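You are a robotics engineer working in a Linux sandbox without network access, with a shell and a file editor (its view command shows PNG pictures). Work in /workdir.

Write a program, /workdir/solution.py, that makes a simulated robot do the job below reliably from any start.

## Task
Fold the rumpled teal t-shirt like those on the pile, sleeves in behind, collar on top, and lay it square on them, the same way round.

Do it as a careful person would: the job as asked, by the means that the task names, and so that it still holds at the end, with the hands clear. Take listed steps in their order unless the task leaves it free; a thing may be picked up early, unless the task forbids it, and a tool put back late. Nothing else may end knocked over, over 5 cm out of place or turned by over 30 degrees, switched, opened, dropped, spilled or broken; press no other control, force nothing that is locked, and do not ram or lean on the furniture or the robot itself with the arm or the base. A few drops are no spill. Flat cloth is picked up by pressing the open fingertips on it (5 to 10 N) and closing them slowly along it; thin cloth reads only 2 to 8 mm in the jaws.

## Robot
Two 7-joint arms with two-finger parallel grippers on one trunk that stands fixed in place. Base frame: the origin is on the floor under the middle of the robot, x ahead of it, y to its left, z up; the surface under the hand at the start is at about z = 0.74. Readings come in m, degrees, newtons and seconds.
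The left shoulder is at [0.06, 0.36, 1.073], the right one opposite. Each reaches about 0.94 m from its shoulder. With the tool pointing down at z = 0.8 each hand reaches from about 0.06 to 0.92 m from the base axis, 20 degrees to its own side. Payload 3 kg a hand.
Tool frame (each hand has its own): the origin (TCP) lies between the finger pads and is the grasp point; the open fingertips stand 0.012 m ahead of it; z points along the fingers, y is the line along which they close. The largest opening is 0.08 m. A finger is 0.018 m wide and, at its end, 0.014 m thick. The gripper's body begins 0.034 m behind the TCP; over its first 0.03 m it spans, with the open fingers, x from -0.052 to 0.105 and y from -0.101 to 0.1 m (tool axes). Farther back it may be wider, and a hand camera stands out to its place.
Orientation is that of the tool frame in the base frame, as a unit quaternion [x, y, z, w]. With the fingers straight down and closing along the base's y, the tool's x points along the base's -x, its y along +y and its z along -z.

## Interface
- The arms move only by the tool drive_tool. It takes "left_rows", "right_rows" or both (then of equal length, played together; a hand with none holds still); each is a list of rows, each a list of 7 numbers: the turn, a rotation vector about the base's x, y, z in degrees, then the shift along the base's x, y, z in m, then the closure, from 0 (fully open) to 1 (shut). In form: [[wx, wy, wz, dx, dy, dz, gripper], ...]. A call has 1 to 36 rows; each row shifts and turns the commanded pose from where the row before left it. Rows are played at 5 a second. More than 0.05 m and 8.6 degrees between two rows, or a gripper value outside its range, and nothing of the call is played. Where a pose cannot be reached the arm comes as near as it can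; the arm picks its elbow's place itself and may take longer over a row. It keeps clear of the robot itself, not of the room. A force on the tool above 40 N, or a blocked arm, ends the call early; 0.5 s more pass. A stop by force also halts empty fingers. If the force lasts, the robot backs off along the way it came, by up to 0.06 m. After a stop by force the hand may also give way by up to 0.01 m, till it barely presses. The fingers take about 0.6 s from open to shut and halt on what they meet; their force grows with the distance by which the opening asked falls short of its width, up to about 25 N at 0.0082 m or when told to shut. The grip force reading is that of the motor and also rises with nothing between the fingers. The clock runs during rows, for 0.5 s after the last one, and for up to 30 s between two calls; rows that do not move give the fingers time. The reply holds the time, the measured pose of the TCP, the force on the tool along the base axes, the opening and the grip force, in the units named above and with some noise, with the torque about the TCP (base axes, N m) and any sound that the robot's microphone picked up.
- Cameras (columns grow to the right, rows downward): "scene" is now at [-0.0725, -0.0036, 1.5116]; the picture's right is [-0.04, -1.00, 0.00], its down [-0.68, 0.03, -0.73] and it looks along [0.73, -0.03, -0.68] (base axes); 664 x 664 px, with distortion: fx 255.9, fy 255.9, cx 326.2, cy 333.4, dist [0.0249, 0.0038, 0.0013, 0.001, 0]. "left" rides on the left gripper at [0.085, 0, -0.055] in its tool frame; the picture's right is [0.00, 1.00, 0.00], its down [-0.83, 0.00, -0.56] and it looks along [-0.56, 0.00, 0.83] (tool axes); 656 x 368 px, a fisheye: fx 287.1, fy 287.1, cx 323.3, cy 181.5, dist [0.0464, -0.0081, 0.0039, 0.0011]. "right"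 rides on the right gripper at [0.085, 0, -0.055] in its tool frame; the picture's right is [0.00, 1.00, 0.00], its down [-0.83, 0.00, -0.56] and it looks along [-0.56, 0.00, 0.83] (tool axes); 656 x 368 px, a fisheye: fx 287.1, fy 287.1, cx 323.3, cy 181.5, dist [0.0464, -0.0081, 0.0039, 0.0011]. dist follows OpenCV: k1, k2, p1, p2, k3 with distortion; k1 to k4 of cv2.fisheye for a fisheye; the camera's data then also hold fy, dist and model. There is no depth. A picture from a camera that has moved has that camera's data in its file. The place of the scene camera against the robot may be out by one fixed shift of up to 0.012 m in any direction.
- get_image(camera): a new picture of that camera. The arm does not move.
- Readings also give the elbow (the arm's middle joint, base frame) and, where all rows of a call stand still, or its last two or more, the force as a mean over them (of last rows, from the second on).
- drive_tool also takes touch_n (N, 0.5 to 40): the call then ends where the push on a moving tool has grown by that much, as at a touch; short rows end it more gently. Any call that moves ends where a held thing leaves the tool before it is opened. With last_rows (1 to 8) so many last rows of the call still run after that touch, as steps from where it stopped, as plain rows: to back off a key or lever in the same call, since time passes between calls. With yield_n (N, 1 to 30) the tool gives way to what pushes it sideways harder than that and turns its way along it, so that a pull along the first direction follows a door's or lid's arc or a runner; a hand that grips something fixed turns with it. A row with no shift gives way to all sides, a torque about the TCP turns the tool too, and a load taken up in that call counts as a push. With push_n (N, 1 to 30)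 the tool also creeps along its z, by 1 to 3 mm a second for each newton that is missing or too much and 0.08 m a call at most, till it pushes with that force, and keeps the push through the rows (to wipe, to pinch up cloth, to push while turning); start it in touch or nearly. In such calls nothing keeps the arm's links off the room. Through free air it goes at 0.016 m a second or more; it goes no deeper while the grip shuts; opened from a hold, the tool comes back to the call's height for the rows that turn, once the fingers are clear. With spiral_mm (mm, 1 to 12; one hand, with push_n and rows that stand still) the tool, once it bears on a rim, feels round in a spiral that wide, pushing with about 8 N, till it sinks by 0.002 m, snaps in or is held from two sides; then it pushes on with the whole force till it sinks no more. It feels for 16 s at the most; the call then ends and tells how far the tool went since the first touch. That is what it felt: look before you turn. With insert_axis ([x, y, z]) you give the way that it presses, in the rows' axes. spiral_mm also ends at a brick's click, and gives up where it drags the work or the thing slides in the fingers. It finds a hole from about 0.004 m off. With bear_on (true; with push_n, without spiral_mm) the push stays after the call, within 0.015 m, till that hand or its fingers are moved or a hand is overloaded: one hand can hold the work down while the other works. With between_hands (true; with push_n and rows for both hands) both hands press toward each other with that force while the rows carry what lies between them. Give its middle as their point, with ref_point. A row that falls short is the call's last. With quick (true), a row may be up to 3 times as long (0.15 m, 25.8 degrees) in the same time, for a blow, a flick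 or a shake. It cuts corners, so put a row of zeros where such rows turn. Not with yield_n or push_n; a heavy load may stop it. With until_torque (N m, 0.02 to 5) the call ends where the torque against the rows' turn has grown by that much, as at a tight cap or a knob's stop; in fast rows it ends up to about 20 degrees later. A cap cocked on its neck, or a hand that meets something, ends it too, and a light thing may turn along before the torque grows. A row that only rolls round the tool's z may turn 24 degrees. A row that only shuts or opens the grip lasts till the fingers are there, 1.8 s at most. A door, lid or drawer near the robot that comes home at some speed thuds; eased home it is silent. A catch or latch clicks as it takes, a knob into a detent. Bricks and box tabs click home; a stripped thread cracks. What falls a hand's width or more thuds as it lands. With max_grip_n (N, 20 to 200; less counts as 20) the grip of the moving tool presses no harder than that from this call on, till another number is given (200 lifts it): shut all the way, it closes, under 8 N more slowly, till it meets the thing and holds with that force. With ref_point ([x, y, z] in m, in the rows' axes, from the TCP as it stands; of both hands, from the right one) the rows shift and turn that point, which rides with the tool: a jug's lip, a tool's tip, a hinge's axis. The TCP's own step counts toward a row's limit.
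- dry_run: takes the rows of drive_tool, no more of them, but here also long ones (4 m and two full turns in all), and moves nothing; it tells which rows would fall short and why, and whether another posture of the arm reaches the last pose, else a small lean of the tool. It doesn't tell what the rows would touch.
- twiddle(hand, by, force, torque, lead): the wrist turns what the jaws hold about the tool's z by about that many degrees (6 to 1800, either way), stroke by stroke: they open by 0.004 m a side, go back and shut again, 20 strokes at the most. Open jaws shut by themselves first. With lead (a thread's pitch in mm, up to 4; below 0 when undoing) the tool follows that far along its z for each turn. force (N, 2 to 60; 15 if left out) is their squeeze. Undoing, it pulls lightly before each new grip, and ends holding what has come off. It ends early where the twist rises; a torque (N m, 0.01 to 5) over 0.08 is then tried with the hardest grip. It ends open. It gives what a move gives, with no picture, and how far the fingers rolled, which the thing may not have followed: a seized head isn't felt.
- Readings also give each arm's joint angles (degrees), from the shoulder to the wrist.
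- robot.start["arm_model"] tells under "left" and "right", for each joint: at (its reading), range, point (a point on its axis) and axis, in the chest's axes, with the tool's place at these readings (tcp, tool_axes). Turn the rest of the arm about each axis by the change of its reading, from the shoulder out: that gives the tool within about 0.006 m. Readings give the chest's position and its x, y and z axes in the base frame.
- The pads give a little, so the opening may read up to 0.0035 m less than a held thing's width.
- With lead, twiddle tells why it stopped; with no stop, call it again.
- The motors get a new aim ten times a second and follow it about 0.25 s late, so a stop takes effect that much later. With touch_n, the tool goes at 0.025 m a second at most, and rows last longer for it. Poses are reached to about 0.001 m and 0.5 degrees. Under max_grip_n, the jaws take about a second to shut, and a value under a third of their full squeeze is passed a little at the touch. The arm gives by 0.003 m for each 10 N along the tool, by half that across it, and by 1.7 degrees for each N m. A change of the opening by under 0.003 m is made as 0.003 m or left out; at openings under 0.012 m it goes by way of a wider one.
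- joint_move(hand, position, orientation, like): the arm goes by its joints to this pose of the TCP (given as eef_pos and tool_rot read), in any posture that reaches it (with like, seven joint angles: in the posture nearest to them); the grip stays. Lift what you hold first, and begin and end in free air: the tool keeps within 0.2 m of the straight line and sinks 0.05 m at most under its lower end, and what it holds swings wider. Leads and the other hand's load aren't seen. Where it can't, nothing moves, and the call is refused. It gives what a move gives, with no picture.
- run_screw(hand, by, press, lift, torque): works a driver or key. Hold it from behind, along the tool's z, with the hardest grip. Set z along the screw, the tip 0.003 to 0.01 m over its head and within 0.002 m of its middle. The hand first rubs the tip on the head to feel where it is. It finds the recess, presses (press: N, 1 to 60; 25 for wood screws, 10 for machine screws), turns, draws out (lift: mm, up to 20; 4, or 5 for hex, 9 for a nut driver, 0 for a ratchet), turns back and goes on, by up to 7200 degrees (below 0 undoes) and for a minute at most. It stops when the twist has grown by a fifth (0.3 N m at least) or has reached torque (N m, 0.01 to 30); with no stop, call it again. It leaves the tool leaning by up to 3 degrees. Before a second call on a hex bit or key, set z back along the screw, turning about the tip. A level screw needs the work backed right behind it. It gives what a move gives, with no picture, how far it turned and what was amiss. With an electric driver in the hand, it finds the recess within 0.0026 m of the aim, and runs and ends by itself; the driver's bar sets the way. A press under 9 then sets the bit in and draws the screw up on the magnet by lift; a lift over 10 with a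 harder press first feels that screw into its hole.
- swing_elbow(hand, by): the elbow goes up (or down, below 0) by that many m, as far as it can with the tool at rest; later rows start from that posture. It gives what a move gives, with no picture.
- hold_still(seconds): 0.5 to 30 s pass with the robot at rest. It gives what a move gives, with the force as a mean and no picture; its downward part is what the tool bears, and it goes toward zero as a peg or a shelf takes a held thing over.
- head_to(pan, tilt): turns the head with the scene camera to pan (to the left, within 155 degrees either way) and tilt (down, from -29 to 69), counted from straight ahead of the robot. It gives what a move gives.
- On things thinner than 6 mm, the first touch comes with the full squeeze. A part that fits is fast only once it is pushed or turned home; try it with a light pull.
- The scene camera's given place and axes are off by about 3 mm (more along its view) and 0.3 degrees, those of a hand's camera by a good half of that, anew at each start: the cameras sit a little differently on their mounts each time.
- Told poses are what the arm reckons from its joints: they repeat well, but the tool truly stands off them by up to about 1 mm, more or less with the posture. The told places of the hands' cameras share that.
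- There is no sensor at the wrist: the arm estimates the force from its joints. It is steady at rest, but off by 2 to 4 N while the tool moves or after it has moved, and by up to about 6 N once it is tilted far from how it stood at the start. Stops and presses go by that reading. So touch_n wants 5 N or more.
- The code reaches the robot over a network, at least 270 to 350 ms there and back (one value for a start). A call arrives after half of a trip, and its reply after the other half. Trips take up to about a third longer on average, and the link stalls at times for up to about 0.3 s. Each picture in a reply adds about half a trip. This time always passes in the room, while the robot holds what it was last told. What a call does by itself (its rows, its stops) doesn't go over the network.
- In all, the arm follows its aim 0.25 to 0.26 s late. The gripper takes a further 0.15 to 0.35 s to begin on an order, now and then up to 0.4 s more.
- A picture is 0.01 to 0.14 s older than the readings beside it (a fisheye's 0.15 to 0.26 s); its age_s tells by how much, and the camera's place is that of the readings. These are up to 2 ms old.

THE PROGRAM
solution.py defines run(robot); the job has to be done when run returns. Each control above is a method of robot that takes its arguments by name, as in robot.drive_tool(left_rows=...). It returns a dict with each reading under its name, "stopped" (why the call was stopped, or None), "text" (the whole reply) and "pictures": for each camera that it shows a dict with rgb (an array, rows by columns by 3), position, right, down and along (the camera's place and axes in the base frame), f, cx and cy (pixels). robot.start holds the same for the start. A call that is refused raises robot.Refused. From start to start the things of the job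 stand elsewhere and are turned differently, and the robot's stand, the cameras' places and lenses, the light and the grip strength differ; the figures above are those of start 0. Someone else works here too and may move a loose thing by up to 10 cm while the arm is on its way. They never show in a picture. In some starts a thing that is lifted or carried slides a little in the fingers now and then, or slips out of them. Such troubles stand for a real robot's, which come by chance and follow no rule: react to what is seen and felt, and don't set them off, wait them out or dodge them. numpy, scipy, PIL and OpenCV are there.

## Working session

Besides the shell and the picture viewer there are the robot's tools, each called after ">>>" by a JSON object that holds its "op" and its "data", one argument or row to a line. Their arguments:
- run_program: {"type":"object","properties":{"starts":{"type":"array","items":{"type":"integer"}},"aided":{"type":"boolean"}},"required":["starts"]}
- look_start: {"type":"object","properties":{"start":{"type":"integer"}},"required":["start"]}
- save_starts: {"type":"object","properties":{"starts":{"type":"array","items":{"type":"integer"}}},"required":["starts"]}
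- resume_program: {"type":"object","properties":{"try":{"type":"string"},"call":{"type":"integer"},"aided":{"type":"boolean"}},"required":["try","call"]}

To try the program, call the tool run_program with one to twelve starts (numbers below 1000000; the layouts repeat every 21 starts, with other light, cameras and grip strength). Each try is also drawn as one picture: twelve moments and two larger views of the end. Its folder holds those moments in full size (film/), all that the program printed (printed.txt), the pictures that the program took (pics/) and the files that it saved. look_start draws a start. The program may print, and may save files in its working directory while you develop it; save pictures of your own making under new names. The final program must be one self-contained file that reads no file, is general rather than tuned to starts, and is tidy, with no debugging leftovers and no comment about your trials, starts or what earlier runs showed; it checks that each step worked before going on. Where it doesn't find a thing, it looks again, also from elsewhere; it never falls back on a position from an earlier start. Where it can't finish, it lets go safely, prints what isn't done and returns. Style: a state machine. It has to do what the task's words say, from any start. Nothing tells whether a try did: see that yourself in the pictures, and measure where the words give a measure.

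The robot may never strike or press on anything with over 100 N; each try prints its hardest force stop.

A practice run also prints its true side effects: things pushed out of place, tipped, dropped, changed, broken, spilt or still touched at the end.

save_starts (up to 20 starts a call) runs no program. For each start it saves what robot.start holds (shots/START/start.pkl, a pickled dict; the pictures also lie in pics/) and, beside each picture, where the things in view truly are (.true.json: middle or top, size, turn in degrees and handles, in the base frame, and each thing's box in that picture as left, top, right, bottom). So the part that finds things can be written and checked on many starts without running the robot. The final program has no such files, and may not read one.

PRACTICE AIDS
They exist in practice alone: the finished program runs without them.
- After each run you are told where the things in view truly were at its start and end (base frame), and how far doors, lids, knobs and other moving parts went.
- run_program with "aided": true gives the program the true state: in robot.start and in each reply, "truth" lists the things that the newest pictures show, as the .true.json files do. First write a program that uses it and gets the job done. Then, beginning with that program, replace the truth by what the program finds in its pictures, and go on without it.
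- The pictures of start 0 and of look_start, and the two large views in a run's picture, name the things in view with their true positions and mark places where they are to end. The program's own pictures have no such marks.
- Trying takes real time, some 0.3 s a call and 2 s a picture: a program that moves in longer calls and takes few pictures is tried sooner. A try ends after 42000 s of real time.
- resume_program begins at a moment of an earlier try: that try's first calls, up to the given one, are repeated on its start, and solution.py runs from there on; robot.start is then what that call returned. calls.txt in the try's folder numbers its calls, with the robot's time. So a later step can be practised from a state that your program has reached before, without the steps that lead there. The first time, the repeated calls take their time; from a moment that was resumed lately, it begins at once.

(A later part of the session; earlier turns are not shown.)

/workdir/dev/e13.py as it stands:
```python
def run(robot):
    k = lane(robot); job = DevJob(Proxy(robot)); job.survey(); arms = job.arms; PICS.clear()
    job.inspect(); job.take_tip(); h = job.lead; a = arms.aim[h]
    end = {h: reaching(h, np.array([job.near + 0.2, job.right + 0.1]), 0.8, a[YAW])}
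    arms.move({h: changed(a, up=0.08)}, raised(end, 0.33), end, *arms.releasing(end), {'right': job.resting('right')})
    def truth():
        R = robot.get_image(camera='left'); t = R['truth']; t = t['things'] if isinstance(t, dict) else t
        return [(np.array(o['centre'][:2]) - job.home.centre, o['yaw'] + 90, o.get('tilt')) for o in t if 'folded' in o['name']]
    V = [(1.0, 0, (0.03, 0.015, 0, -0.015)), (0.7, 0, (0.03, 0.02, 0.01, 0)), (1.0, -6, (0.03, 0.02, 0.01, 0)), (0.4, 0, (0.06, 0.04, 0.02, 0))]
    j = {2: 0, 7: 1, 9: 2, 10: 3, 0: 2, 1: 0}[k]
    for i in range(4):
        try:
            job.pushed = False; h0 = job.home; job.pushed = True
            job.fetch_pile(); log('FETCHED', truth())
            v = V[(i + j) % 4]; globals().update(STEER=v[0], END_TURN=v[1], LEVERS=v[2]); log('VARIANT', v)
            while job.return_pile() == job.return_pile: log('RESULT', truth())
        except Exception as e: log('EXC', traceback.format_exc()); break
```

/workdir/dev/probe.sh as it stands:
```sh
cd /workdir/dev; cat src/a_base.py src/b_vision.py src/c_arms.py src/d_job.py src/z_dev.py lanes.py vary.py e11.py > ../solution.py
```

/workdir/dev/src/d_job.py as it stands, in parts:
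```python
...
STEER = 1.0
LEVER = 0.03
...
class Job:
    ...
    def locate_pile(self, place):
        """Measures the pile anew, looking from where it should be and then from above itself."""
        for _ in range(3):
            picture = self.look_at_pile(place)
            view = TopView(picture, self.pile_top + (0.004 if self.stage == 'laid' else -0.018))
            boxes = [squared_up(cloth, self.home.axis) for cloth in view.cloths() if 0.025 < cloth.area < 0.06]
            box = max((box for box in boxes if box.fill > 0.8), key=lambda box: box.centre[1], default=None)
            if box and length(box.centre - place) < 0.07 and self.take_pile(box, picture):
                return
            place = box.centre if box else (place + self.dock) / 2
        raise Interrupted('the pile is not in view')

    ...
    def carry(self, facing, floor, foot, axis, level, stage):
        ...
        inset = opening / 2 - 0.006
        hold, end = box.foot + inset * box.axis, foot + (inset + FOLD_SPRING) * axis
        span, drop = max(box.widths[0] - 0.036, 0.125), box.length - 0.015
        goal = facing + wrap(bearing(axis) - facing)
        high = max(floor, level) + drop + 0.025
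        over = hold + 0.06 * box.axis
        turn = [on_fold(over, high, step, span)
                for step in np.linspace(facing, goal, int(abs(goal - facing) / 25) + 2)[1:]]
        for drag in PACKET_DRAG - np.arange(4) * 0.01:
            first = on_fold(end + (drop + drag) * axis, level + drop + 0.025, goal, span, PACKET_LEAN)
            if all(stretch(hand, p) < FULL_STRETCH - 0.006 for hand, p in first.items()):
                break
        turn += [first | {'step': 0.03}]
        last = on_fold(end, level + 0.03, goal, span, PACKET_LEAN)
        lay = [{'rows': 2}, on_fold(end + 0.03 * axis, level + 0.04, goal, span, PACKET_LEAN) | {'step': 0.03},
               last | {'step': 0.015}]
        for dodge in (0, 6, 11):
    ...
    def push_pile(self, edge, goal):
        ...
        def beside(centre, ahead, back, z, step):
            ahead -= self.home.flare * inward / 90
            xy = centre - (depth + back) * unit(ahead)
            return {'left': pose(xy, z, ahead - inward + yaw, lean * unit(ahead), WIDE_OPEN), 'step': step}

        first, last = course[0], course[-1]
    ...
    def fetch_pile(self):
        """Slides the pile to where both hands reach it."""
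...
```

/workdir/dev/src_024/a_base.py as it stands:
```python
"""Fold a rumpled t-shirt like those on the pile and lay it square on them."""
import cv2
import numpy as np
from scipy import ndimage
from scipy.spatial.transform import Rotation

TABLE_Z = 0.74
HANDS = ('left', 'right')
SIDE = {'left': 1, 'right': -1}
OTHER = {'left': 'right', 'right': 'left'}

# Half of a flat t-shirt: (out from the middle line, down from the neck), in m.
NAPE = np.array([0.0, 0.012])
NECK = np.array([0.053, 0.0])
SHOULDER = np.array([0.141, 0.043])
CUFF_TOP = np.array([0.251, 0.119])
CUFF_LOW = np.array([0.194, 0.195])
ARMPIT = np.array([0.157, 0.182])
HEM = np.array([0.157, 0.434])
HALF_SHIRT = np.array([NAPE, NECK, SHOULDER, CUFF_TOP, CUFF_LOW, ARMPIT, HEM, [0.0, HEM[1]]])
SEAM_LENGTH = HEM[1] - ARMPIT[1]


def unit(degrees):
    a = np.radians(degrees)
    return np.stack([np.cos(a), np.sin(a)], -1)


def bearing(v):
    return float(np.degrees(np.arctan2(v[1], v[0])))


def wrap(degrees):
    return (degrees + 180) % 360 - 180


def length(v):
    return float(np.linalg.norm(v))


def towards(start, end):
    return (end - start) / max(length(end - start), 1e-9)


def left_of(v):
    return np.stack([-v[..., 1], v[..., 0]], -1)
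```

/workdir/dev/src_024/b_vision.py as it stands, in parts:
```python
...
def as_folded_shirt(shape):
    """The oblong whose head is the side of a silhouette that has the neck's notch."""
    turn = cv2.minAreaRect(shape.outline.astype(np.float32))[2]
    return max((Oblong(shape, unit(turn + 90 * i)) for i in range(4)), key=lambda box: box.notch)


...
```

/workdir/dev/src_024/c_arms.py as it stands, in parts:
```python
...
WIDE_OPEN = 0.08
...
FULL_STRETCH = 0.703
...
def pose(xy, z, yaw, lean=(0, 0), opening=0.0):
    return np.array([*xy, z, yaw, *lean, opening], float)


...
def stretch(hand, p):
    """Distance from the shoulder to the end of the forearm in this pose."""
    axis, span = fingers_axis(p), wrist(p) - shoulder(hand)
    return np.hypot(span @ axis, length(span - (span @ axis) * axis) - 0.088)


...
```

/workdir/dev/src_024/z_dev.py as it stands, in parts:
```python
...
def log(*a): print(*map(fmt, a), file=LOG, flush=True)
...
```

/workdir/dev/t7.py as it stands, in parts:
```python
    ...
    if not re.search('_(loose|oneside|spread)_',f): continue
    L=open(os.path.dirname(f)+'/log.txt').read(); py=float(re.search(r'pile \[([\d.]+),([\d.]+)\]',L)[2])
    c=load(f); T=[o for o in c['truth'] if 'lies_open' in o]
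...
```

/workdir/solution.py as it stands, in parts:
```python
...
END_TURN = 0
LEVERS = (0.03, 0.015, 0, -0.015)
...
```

```bash
cd /workdir/dev; python3 - <<'E'
p='src/d_job.py'; s=open(p).read()
s=s.replace('''            return {'left': pose(xy, z, ahead - inward + yaw, lean * unit(ahead), WIDE_OPEN), 'step': step}
''','''            options = [pose(xy - [nearer, 0], z, ahead - inward + yaw, lean * unit(ahead), WIDE_OPEN)
                       for nearer in np.arange(0, 0.04, 0.002)]
            return {'left': min(options, key=lambda p: max(stretch('left', p), FULL_STRETCH - 0.005)), 'step': step}
''')
open(p,'w').write(s)
s=open('e13.py').read()
a=s.index("    V = ["); b=s.index("    for i in range(4)")
s=s[:a]+"    V = [(1.0, 0.03), (1.2, 0.03), (1.0, 0.04)]; j = k\n"+s[b:]
s=s.replace("range(4)","range(3)").replace("            job.fetch_pile();","            v = V[(i + j) % 3]; globals().update(STEER=v[0], LEVER=v[1]); log('VARIANT', v)\n            job.fetch_pile();").replace("            v = V[(i + j) % 4]; globals().update(STEER=v[0], END_TURN=v[1], LEVERS=v[2]); log('VARIANT', v)\n","")
open('e13.py','w').write(s)
E
cat e13.py | tail -10; cat src/a_base.py src/b_vision.py src/c_arms.py src/d_job.py src/z_dev.py lanes.py vary.py e13.py > ../solution.py; python3 -c "import ast;ast.parse(open('/workdir/solution.py').read())"; sh dig.sh 023 11 | cut -c1-260 | head -90
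```

```text
        R = robot.get_image(camera='left'); t = R['truth']; t = t['things'] if isinstance(t, dict) else t
        return [(np.array(o['centre'][:2]) - job.home.centre, o['yaw'] + 90, o.get('tilt')) for o in t if 'folded' in o['name']]
    V = [(1.0, 0.03), (1.2, 0.03), (1.0, 0.04)]; j = k
    for i in range(3):
        try:
            job.pushed = False; h0 = job.home; job.pushed = True
            v = V[(i + j) % 3]; globals().update(STEER=v[0], LEVER=v[1]); log('VARIANT', v)
            job.fetch_pile(); log('FETCHED', truth())
            while job.return_pile() == job.return_pile: log('RESULT', truth())
        except Exception as e: log('EXC', traceback.format_exc()); break
== 11
mat [0.57,-0.32] 
[p7 t13] loose >take_tip L0.4223 >spread span 0.4223 0.4778 
[p26 t62] spread S >take_side interrupted the fingers missed the cloth >recover 
[p35 t85] spread S >take_side interrupted the fingers missed the cloth >recover 
[p44 t106] spread S >take_side interrupted the fingers missed the cloth >recover 
[p54 t128] loose >take_tip L0.4038 L0.4668 >spread span 0.4668 0.4752 
[p82 t200] spread S CAP
```

>>> {"op": "run_program", "data": {
  "starts": [0,2,6,10],
  "aided": true
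}}

```text
start 0: the program ran to its end; ended at 178 s after 69 calls; force stops 0; side effects: none; picture: runs/026_start0/film.png
truly, at the start (base frame, m): teal school t-shirt middle [0.711, 0.084, 0.766], its own corners (two of the hem, then the upper outer ends) [[0.727, 0.074, 0.741], [0.704, 0.137, 0.741], [0.689, 0.176, 0.745], [0.763, 0.0, 0.741]], the middle of its top edge [0.731, 0.197, 0.741], 24% lying open; suede brush middle [0.583, -0.375, 0.76], turned 0.0 degrees; folded school t-shirt middle [0.801, 0.487, 0.771], turned -89.0 degrees; folded school t-shirt middle [0.799, 0.49, 0.75], turned -91.0 degrees; dubbin pot middle [0.533, -0.47, 0.762], turned -80.0 degrees
truly, at the end (base frame, m): teal school t-shirt middle [0.749, -0.15, 0.773], its own corners (two of the hem, then the upper outer ends) [[0.787, -0.184, 0.742], [0.756, -0.094, 0.741], [0.751, -0.054, 0.748], [0.773, -0.162, 0.8]], the middle of its top edge [0.793, -0.147, 0.756], 17% lying open; suede brush middle [0.583, -0.375, 0.76], turned 0.0 degrees; dubbin pot middle [0.533, -0.47, 0.762], turned -80.0 degrees; folded school t-shirt middle [0.795, 0.482, 0.771], turned -89.0 degrees; bootlace box middle [0.633, -0.47, 0.755], turned -5.0 degrees; folded school t-shirt middle [0.801, 0.488, 0.75], turned -89.0 degrees; label feeder middle [0.794, -0.44, 0.777], turned -90.0 degrees; small brown carton left bottom flap middle [0.541, -0.645, 0.748], turned to 0.0 degrees (shut 90.0, open 0.0); small brown carton left wall middle [0.623, -0.645, 0.748], turned to 2.0 degrees (shut 90.0, open 0.0); small brown carton left top flap middle [0.705, -0.645, 0.748], turned to 0.0 degrees (shut 90.0, open 0.0); small brown carton front bottom flap middle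 [0.537, -0.68, 0.742], turned to 0.0 degrees (shut 90.0, open 0.0); small brown carton middle [0.623, -0.68, 0.742], turned -90.0 degrees
truly, parts that move: small brown carton left bottom flap turns from 90 (shut) to 0 (open) degrees: 0 at the start, 0 to 0 on the way, 0 at the end; small brown carton left wall turns from 90 (shut) to 0 (open) degrees: 2 at the start, 2 to 2 on the way, 2 at the end; small brown carton front bottom flap turns from 90 (shut) to 0 (open) degrees: 0 at the start, 0 to 0 on the way, 0 at the end; small brown carton left top flap turns from 90 (shut) to 0 (open) degrees: 0 at the start, 0 to 0 on the way, 0 at the end

start 2: the program ran to its end; ended at 160 s after 63 calls; force stops 0; side effects: none; picture: runs/026_start2/film.png
truly, at the start (base frame, m): teal school t-shirt middle [0.709, -0.014, 0.766], its own corners (two of the hem, then the upper outer ends) [[0.724, -0.025, 0.741], [0.707, 0.04, 0.741], [0.695, 0.08, 0.745], [0.753, -0.102, 0.741]], the middle of its top edge [0.739, 0.097, 0.741], 24% lying open; suede brush middle [0.533, -0.425, 0.76], turned 0.0 degrees; folded school t-shirt middle [0.751, 0.437, 0.771], turned -89.0 degrees; label feeder middle [0.744, -0.49, 0.777], turned -90.0 degrees; folded school t-shirt middle [0.749, 0.44, 0.75], turned -91.0 degrees; bootlace box middle [0.583, -0.52, 0.755], turned -5.0 degrees
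truly, at the end (base frame, m): teal school t-shirt middle [0.704, -0.186, 0.775], its own corners (two of the hem, then the upper outer ends) [[0.702, -0.276, 0.742], [0.718, -0.14, 0.741], [0.722, -0.103, 0.749], [0.723, -0.207, 0.798]], the middle of its top edge [0.77, -0.207, 0.765], 17% lying open; suede brush middle [0.533, -0.425, 0.76], turned 0.0 degrees; folded school t-shirt middle [0.744, 0.432, 0.771], turned -89.0 degrees; dubbin pot middle [0.483, -0.52, 0.762], turned -80.0 degrees; folded school t-shirt middle [0.75, 0.438, 0.75], turned -89.0 degrees; bootlace box middle [0.583, -0.52, 0.755], turned -5.0 degrees; label feeder middle [0.744, -0.49, 0.777], turned -90.0 degrees; small brown carton left bottom flap middle [0.49, -0.695, 0.748], turned to 0.0 degrees (shut 90.0, open 0.0); small brown carton left wall middle [0.573, -0.695, 0.748], turned to 2.0 degrees (shut 90.0, open 0.0)
truly, parts that move: small brown carton left bottom flap turns from 90 (shut) to 0 (open) degrees: 0 at the start, 0 to 0 on the way, 0 at the end; small brown carton left wall turns from 90 (shut) to 0 (open) degrees: 2 at the start, 2 to 2 on the way, 2 at the end

start 6: the program ran to its end; ended at 169 s after 65 calls; force stops 0; side effects: none; picture: runs/026_start6/film.png
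truly, at the start (base frame, m): teal school t-shirt middle [0.727, 0.164, 0.766], its own corners (two of the hem, then the upper outer ends) [[0.744, 0.157, 0.741], [0.714, 0.216, 0.741], [0.695, 0.254, 0.745], [0.788, 0.087, 0.741]], the middle of its top edge [0.734, 0.279, 0.741], 24% lying open; suede brush middle [0.583, -0.325, 0.76], turned 0.0 degrees; label feeder middle [0.794, -0.39, 0.777], turned -90.0 degrees; bootlace box middle [0.633, -0.42, 0.755], turned -5.0 degrees; folded school t-shirt middle [0.801, 0.537, 0.771], turned -89.0 degrees; dubbin pot middle [0.533, -0.42, 0.762], turned -80.0 degrees
truly, at the end (base frame, m): teal school t-shirt middle [0.745, -0.095, 0.774], its own corners (two of the hem, then the upper outer ends) [[0.773, -0.156, 0.742], [0.754, -0.041, 0.741], [0.753, -0.001, 0.748], [0.768, -0.109, 0.794]], the middle of its top edge [0.811, -0.118, 0.744], 18% lying open; suede brush middle [0.583, -0.325, 0.76], turned 0.0 degrees; dubbin pot middle [0.533, -0.42, 0.762], turned -80.0 degrees; bootlace box middle [0.633, -0.42, 0.755], turned -5.0 degrees; folded school t-shirt middle [0.791, 0.531, 0.771], turned -90.0 degrees; folded school t-shirt middle [0.796, 0.537, 0.75], turned -90.0 degrees; label feeder middle [0.794, -0.39, 0.777], turned -90.0 degrees; small brown carton left bottom flap middle [0.541, -0.595, 0.748], turned to 0.0 degrees (shut 90.0, open 0.0); small brown carton left wall middle [0.623, -0.595, 0.748], turned to 2.0 degrees (shut 90.0, open 0.0); small brown carton front bottom flap middle [0.537, -0.63, 0.742], turned to 0.0 degrees (shut 90.0, open 0.0); small brown carton left top flap middle [0.705, -0.595, 0.748], turned to 0.0 degrees (shut 90.0, open 0.0); small brown carton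 middle [0.623, -0.63, 0.742], turned -90.0 degrees; small brown carton front top flap middle [0.709, -0.63, 0.742], turned to 0.0 degrees (shut 90.0, open 0.0)
truly, parts that move: small brown carton left bottom flap turns from 90 (shut) to 0 (open) degrees: 0 at the start, 0 to 0 on the way, 0 at the end; small brown carton left wall turns from 90 (shut) to 0 (open) degrees: 2 at the start, 2 to 2 on the way, 2 at the end; small brown carton front bottom flap turns from 90 (shut) to 0 (open) degrees: 0 at the start, 0 to 0 on the way, 0 at the end; small brown carton left top flap turns from 90 (shut) to 0 (open) degrees: 0 at the start, 0 to 0 on the way, 0 at the end; small brown carton front top flap turns from 90 (shut) to 0 (open) degrees: 0 at the start, 0 to 0 on the way, 0 at the end

start 10: the program ran to its end; ended at 179 s after 74 calls; force stops 0; side effects: none; picture: runs/026_start10/film.png
truly, at the start (base frame, m): teal school t-shirt middle [0.711, -0.034, 0.766], its own corners (two of the hem, then the upper outer ends) [[0.726, -0.045, 0.741], [0.711, 0.02, 0.741], [0.7, 0.061, 0.745], [0.753, -0.123, 0.741]], the middle of its top edge [0.744, 0.076, 0.741], 24% lying open; suede brush middle [0.583, -0.425, 0.76], turned 0.0 degrees; label feeder middle [0.794, -0.49, 0.777], turned -90.0 degrees; bootlace box middle [0.633, -0.52, 0.755], turned -5.0 degrees; dubbin pot middle [0.533, -0.52, 0.762], turned -80.0 degrees
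truly, at the end (base frame, m): teal school t-shirt middle [0.753, -0.187, 0.776], its own corners (two of the hem, then the upper outer ends) [[0.77, -0.276, 0.746], [0.749, -0.146, 0.741], [0.751, -0.103, 0.745], [0.765, -0.2, 0.811]], the middle of its top edge [0.815, -0.209, 0.749], 16% lying open; suede brush middle [0.583, -0.425, 0.76], turned 0.0 degrees; folded school t-shirt middle [0.792, 0.432, 0.771], turned -89.0 degrees; dubbin pot middle [0.533, -0.52, 0.762], turned -80.0 degrees; folded school t-shirt middle [0.799, 0.438, 0.75], turned -89.0 degrees; bootlace box middle [0.633, -0.52, 0.755], turned -5.0 degrees; label feeder middle [0.794, -0.49, 0.777], turned -90.0 degrees; small brown carton left bottom flap middle [0.54, -0.695, 0.748], turned to 0.0 degrees (shut 90.0, open 0.0); small brown carton left wall middle [0.623, -0.695, 0.748], turned to 2.0 degrees (shut 90.0, open 0.0)
truly, parts that move: small brown carton left bottom flap turns from 90 (shut) to 0 (open) degrees: 0 at the start, 0 to 0 on the way, 0 at the end; small brown carton left wall turns from 90 (shut) to 0 (open) degrees: 2 at the start, 2 to 2 on the way, 2 at the end
```

```bash
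cd /workdir; grep "VARIANT\|RESULT\|FETCHED\|EXC\|stopped\|Interrupted" /workdir/runs/026_start*/log.txt | sed 's#/workdir/runs/026_start##; s#/log.txt##' | cut -c1-170 | paste -sd' ' | sed 's/[0-9]*:VARIANT/\n&/g'; echo; awk '/state take_side/{c++} c>=1 && c<=3' runs/023_start11/log.txt | cut -c1-220 | head -50
```

```text
0:VARIANT (1 0.03) 0:FETCHED (([-0.105,-0.331] 2 0) ([-0.102,-0.325] 0 0)) 0:RESULT (([-0.015,-0.003] 2 0) ([-0.011,0.004] 1 0)) 
0:VARIANT (1.2 0.03) 0:FETCHED (([-0.121,-0.331] 0 0) ([-0.118,-0.327] 0 0)) 0:RESULT (([-0.016,-0.004] 2 0) ([-0.01,0.002] 1 0)) 
0:VARIANT (1 0.04) 0:FETCHED (([-0.122,-0.33] 0 0) ([-0.117,-0.326] 0 0)) 0:RESULT (([-0.033,-0.004] 2 0) ([-0.026,0.003] 2 0)) 0:RESULT (([-0.002,-0.002] 1 0) ([0.004,0.004] 1 0)) 
10:VARIANT (1.2 0.03) 10:FETCHED (([-0.103,-0.287] 1 0) ([-0.101,-0.282] 0 0)) 10:RESULT (([-0.006,-0.006] 1 0) ([-0.003,0.001] 1 0)) 
10:VARIANT (1 0.04) 10:FETCHED (([-0.108,-0.287] 1 0) ([-0.104,-0.283] 0 0)) 10:RESULT (([-0.028,-0.005] 2 0) ([-0.023,0.001] 2 0)) 10:RESULT (([-0.002,-0.003] 1 0) ([0.003,0.003] 1 0)) 
10:VARIANT (1 0.03) 10:FETCHED (([-0.104,-0.286] 0 0) ([-0.099,-0.282] 0 0)) 10:RESULT (([-0.028,-0.006] 2 0) ([-0.022,0.001] 2 0)) 10:RESULT (([-0.004,-0.004] 1 0) ([0.003,0.002] 1 0)) 
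2:VARIANT (1 0.04) 2:FETCHED (([-0.095,-0.289] 2 0) ([-0.093,-0.283] 0 0)) 2:RESULT (([-0.015,-0.006] 2 0) ([-0.011,0.0] 1 0)) 
2:VARIANT (1 0.03) 2:FETCHED (([-0.092,-0.288] 1 0) ([-0.088,-0.284] 1 0)) 2:RESULT (([-0.017,-0.005] 1 0) ([-0.012,0.001] 1 0)) 
2:VARIANT (1.2 0.03) 2:FETCHED (([-0.097,-0.288] 1 0) ([-0.092,-0.284] 1 0)) 2:RESULT (([-0.004,-0.006] 1 0) ([0.002,0.0] 1 0)) 
6:VARIANT (1 0.03) 6:FETCHED (([-0.095,-0.333] 2 0) ([-0.093,-0.328] 0 0)) 6:RESULT (([-0.01,-0.005] 2 0) ([-0.006,0.002] 1 0)) 
6:VARIANT (1.2 0.03) 6:FETCHED (([-0.117,-0.331] 0 0) ([-0.114,-0.327] 0 0)) 6:RESULT (([-0.012,-0.004] 1 0) ([-0.007,0.002] 1 0)) 
6:VARIANT (1 0.04) 6:FETCHED (([-0.117,-0.331] 0 0) ([-0.113,-0.327] 0 0)) 6:RESULT (([-0.023,-0.005] 1 0) ([-0.018,0.002] 1 0)) 6:RESULT (([-0.003,-0.003] 0 0) ([0.002,0.003] 0 0))

state take_side
try -2.244 right True [0.845,0.258,0.755,-133.922,9.711,10.084,0.035] [0.582,0.104,0.755,46.078,13.18,13.685,0.035] 0.2139
   c28 t=68.9 r=1402 l[0.844,0.26,0.777] F[0,1,1] w35.0 r[0.581,0.103,0.778] F[-1,1,2] w35.0 q [2,-18,46,-114] [4,-5,11,-2] ey 0.31   
   c29 t=71.0 r=1441 l[0.844,0.259,0.756] F[1,0,2] w35.0 r[0.58,0.103,0.778] F[-1,0,2] w35.0 q [2,-18,45,-113] [4,-5,11,-2] ey 0.31  TOUCH 
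   c30 t=73.0 r=1491 l[0.844,0.26,0.756] F[1,0,1] w35.0 r[0.581,0.103,0.758] F[-2,-2,3] w35.0 q [2,-18,45,-113] [4,-5,9,-2] ey 0.31  TOUCH 
   c31 t=75.5 r=1559 l[0.844,0.26,0.756] F[2,0,4] w0.0 r[0.581,0.103,0.757] F[2,-3,5] w3.1 q [2,-18,45,-113] [4,-5,9,-2] ey 0.31   
   c32 t=77.9 r=1632 l[0.844,0.26,0.813] F[0,2,0] w29.9 r[0.58,0.104,0.815] F[-1,0,0] w29.9 q [3,-18,48,-114] [5,-5,14,-2] ey 0.32   
interrupted the fingers missed the cloth
state recover
   c33 t=80.7 r=1647 l[0.844,0.259,0.874] F[0,0,2] w29.9 r[0.58,0.103,0.875] F[-2,-2,2] w29.9 q [3,-18,53,-114] [7,-5,19,-3] ey 0.32   
state inspect
   c34 t=85.4 r=1657 l[0.679,0.013,1.1] F[0,0,0] w80.1 r[0.55,-0.341,0.999] F[-3,-1,0] w80.1 q [-6,8,91,26] [0,0,50,-48] ey 0.23   
   c35 pic p035_spread_left (0.61)
state choose
stage spread area 0.09163 print True
sides (([0.57,0.122] [0.844,0.276] True))
state take_side
try 0.4413 right True [0.842,0.262,0.755,-135.174,9.93,9.869,0.035] [0.583,0.108,0.755,44.826,13.476,13.394,0.035] 0.211
   c37 t=91.5 r=1686 l[0.84,0.263,0.776] F[0,0,0] w35.0 r[0.583,0.108,0.775] F[-3,1,2] w35.0 q [4,-21,45,-114] [4,-6,12,1] ey 0.32   
   c38 t=93.5 r=1732 l[0.841,0.263,0.755] F[-2,2,1] w35.0 r[0.583,0.108,0.775] F[-3,1,3] w35.0 q [3,-21,44,-113] [4,-6,12,1] ey 0.32  TOUCH 
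   c39 t=95.4 r=1783 l[0.841,0.263,0.755] F[-2,2,1] w35.0 r[0.583,0.109,0.757] F[-2,-2,1] w35.0 q [3,-21,44,-113] [4,-7,11,1] ey 0.32  TOUCH 
   c40 t=97.5 r=1828 l[0.841,0.263,0.755] F[-1,2,4] w0.0 r[0.583,0.108,0.757] F[-2,-2,4] w2.9 q [3,-21,44,-113] [3,-7,10,2] ey 0.32   
   c41 t=99.6 r=1876 l[0.84,0.263,0.814] F[2,1,0] w29.9 r[0.583,0.108,0.815] F[-1,-1,2] w29.9 q [4,-20,47,-114] [5,-6,15,1] ey 0.32   
interrupted the fingers missed the cloth
state recover
   c42 t=101.8 r=1880 l[0.841,0.263,0.874] F[0,1,0] w29.9 r[0.583,0.107,0.875] F[-2,-1,2] w29.9 q [5,-20,52,-114] [6,-6,20,0] ey 0.32   
state inspect
   c43 t=106.3 r=1889 l[0.679,0.013,1.1] F[0,-1,-1] w80.1 r[0.55,-0.341,1.0] F[-1,-1,0] w79.9 q [-4,6,91,27] [0,0,49,-48] ey 0.23   
   c44 pic p044_spread_left (0.61)
state choose
stage spread area 0.0907 print True
sides (([0.57,0.125] [0.836,0.28] False))
state take_side
try -9.005 right True [0.835,0.266,0.755,-135.493,-0.0,-0.0,0.035] [0.582,0.112,0.755,44.507,13.55,13.319,0.035] 0.2361
   c45 t=108.6 r=1898 l[0.68,0.013,1.1] F[-1,-2,0] w80.1 r[0.55,-0.341,0.999] F[-2,-2,1] w79.9 q [-17,14,92,24] [0,0,49,-48] ey 0.22 joint  
   c47 t=113.5 r=1916 l[0.835,0.266,0.776] F[1,-1,0] w35.0 r[0.583,0.112,0.776] F[-4,-1,2] w34.8 q [1,-1,58,-128] [4,-7,12,2] ey 0.32   
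   c48 t=115.6 r=1956 l[0.835,0.266,0.754] F[-2,-1,1] w35.0 r[0.583,0.112,0.776] F[-3,1,1] w34.8 q [1,-1,57,-128] [4,-7,12,2] ey 0.32  TOUCH 
   c49 t=117.6 r=2001 l[0.835,0.266,0.754] F[-1,-1,0] w35.0 r[0.584,0.113,0.758] F[-1,-2,3] w34.8 q [1,-1,57,-128] [4,-7,11,2] ey 0.32  TOUCH 
   c50 t=119.6 r=2050 l[0.835,0.266,0.754] F[-2,0,3] w0.0 r[0.584,0.112,0.757] F[-1,-2,6] w3.4 q [1,-1,57,-128] [4,-7,11,2] ey 0.32   
   c51 t=121.8 r=2098 l[0.835,0.265,0.812] F[0,0,-1] w29.9 r[0.583,0.112,0.815] F[-3,-2,0] w30.4 q [1,-2,60,-127] [5,-7,15,1] ey 0.32   
interrupted the fingers missed the cloth
state recover
   c52 t=123.8 r=2104 l[0.835,0.266,0.871] F[-1,0,0] w29.9 r[0.583,0.112,0.875] F[-3,-2,1] w30.4 q [2,-2,64,-126] [6,-7,21,0] ey 0.33   
state inspect
   c53 t=128.1 r=2113 l[0.679,0.013,1.1] F[-1,0,1] w80.1 r[0.549,-0.342,1.0] F[-2,-1,0] w80.1 q [-15,13,92,24] [0,0,49,-48] ey 0.22   
   c54 pic p054_spread_left (0.61)
state choose
stage loose area 0.0905 print True
sides ()
state take_tip
```

```bash
cd /workdir/dev; cat top.py; ls ../runs/023_start11/*.png | sed 's#.*/##' | paste -sd' '; python3 top.py 023 3 480 11:26 11:35 11:44
```

```text
import sys,glob,re
from cam import *
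# usage: top.py run cols size lane:call ...  : contrast-stretched top views of the mat
run=sys.argv[1]; cols=int(sys.argv[2]); size=int(sys.argv[3]); ims=[]
for a in sys.argv[4:]:
    k,pat=a.split(':')
    for f in sorted(glob.glob(f'/workdir/runs/{run}_start{k}/p[0-9]*.png')):
        n=os.path.basename(f)[:-4]
        if n.endswith('scene') or not (int(n[1:4])==int(pat) if pat.isdigit() else re.search(pat,n)): continue
        c=load(f); im=ortho(c,0.745,0.48,0.94,-0.28,0.36,0.001).astype(np.float32)
        r,g,b=np.moveaxis(im,-1,0); m=(r<0.7*np.minimum(g,b)-4)
        v=(g+b)/2; med=np.median(v[m]) if m.any() else 100
        s=np.clip(150+(v/med-1)*330,0,255)
        im[m]=np.stack([s*0.55,s,s],-1)[m]
        im=np.ascontiguousarray(grid(np.clip(im,0,255).astype(np.uint8),0.94,0.36,0.001))
        for o in c['truth']:
            if 'lies_open' in o:
                for key,v in o.items():
                    if isinstance(v,list) and v and isinstance(v[0],list) and len(v)==4 and 'own' in key:
                        for i,p in enumerate(v): cv2.circle(im,(int((0.36-p[1])*1000),int((0.94-p[0])*1000)),4,(255,0,0) if i<2 else (255,0,255),-1)
        cv2.putText(im,f'{k} {n[:-5]}',(5,im.shape[0]-8),0,0.8,(255,255,0),2); ims.append(im)
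save('/workdir/dev/o.png',tile(ims,cols,size)); print(len(ims))
film.png p002_survey_left.png p005_survey_left.png p007_loose_left.png p015_trail_left.png p026_spread_left.png p035_spread_left.png p044_spread_left.png p054_spread_left.png p063_trail_left.png p072_trail_right.png p082_spread_left.png
3
```

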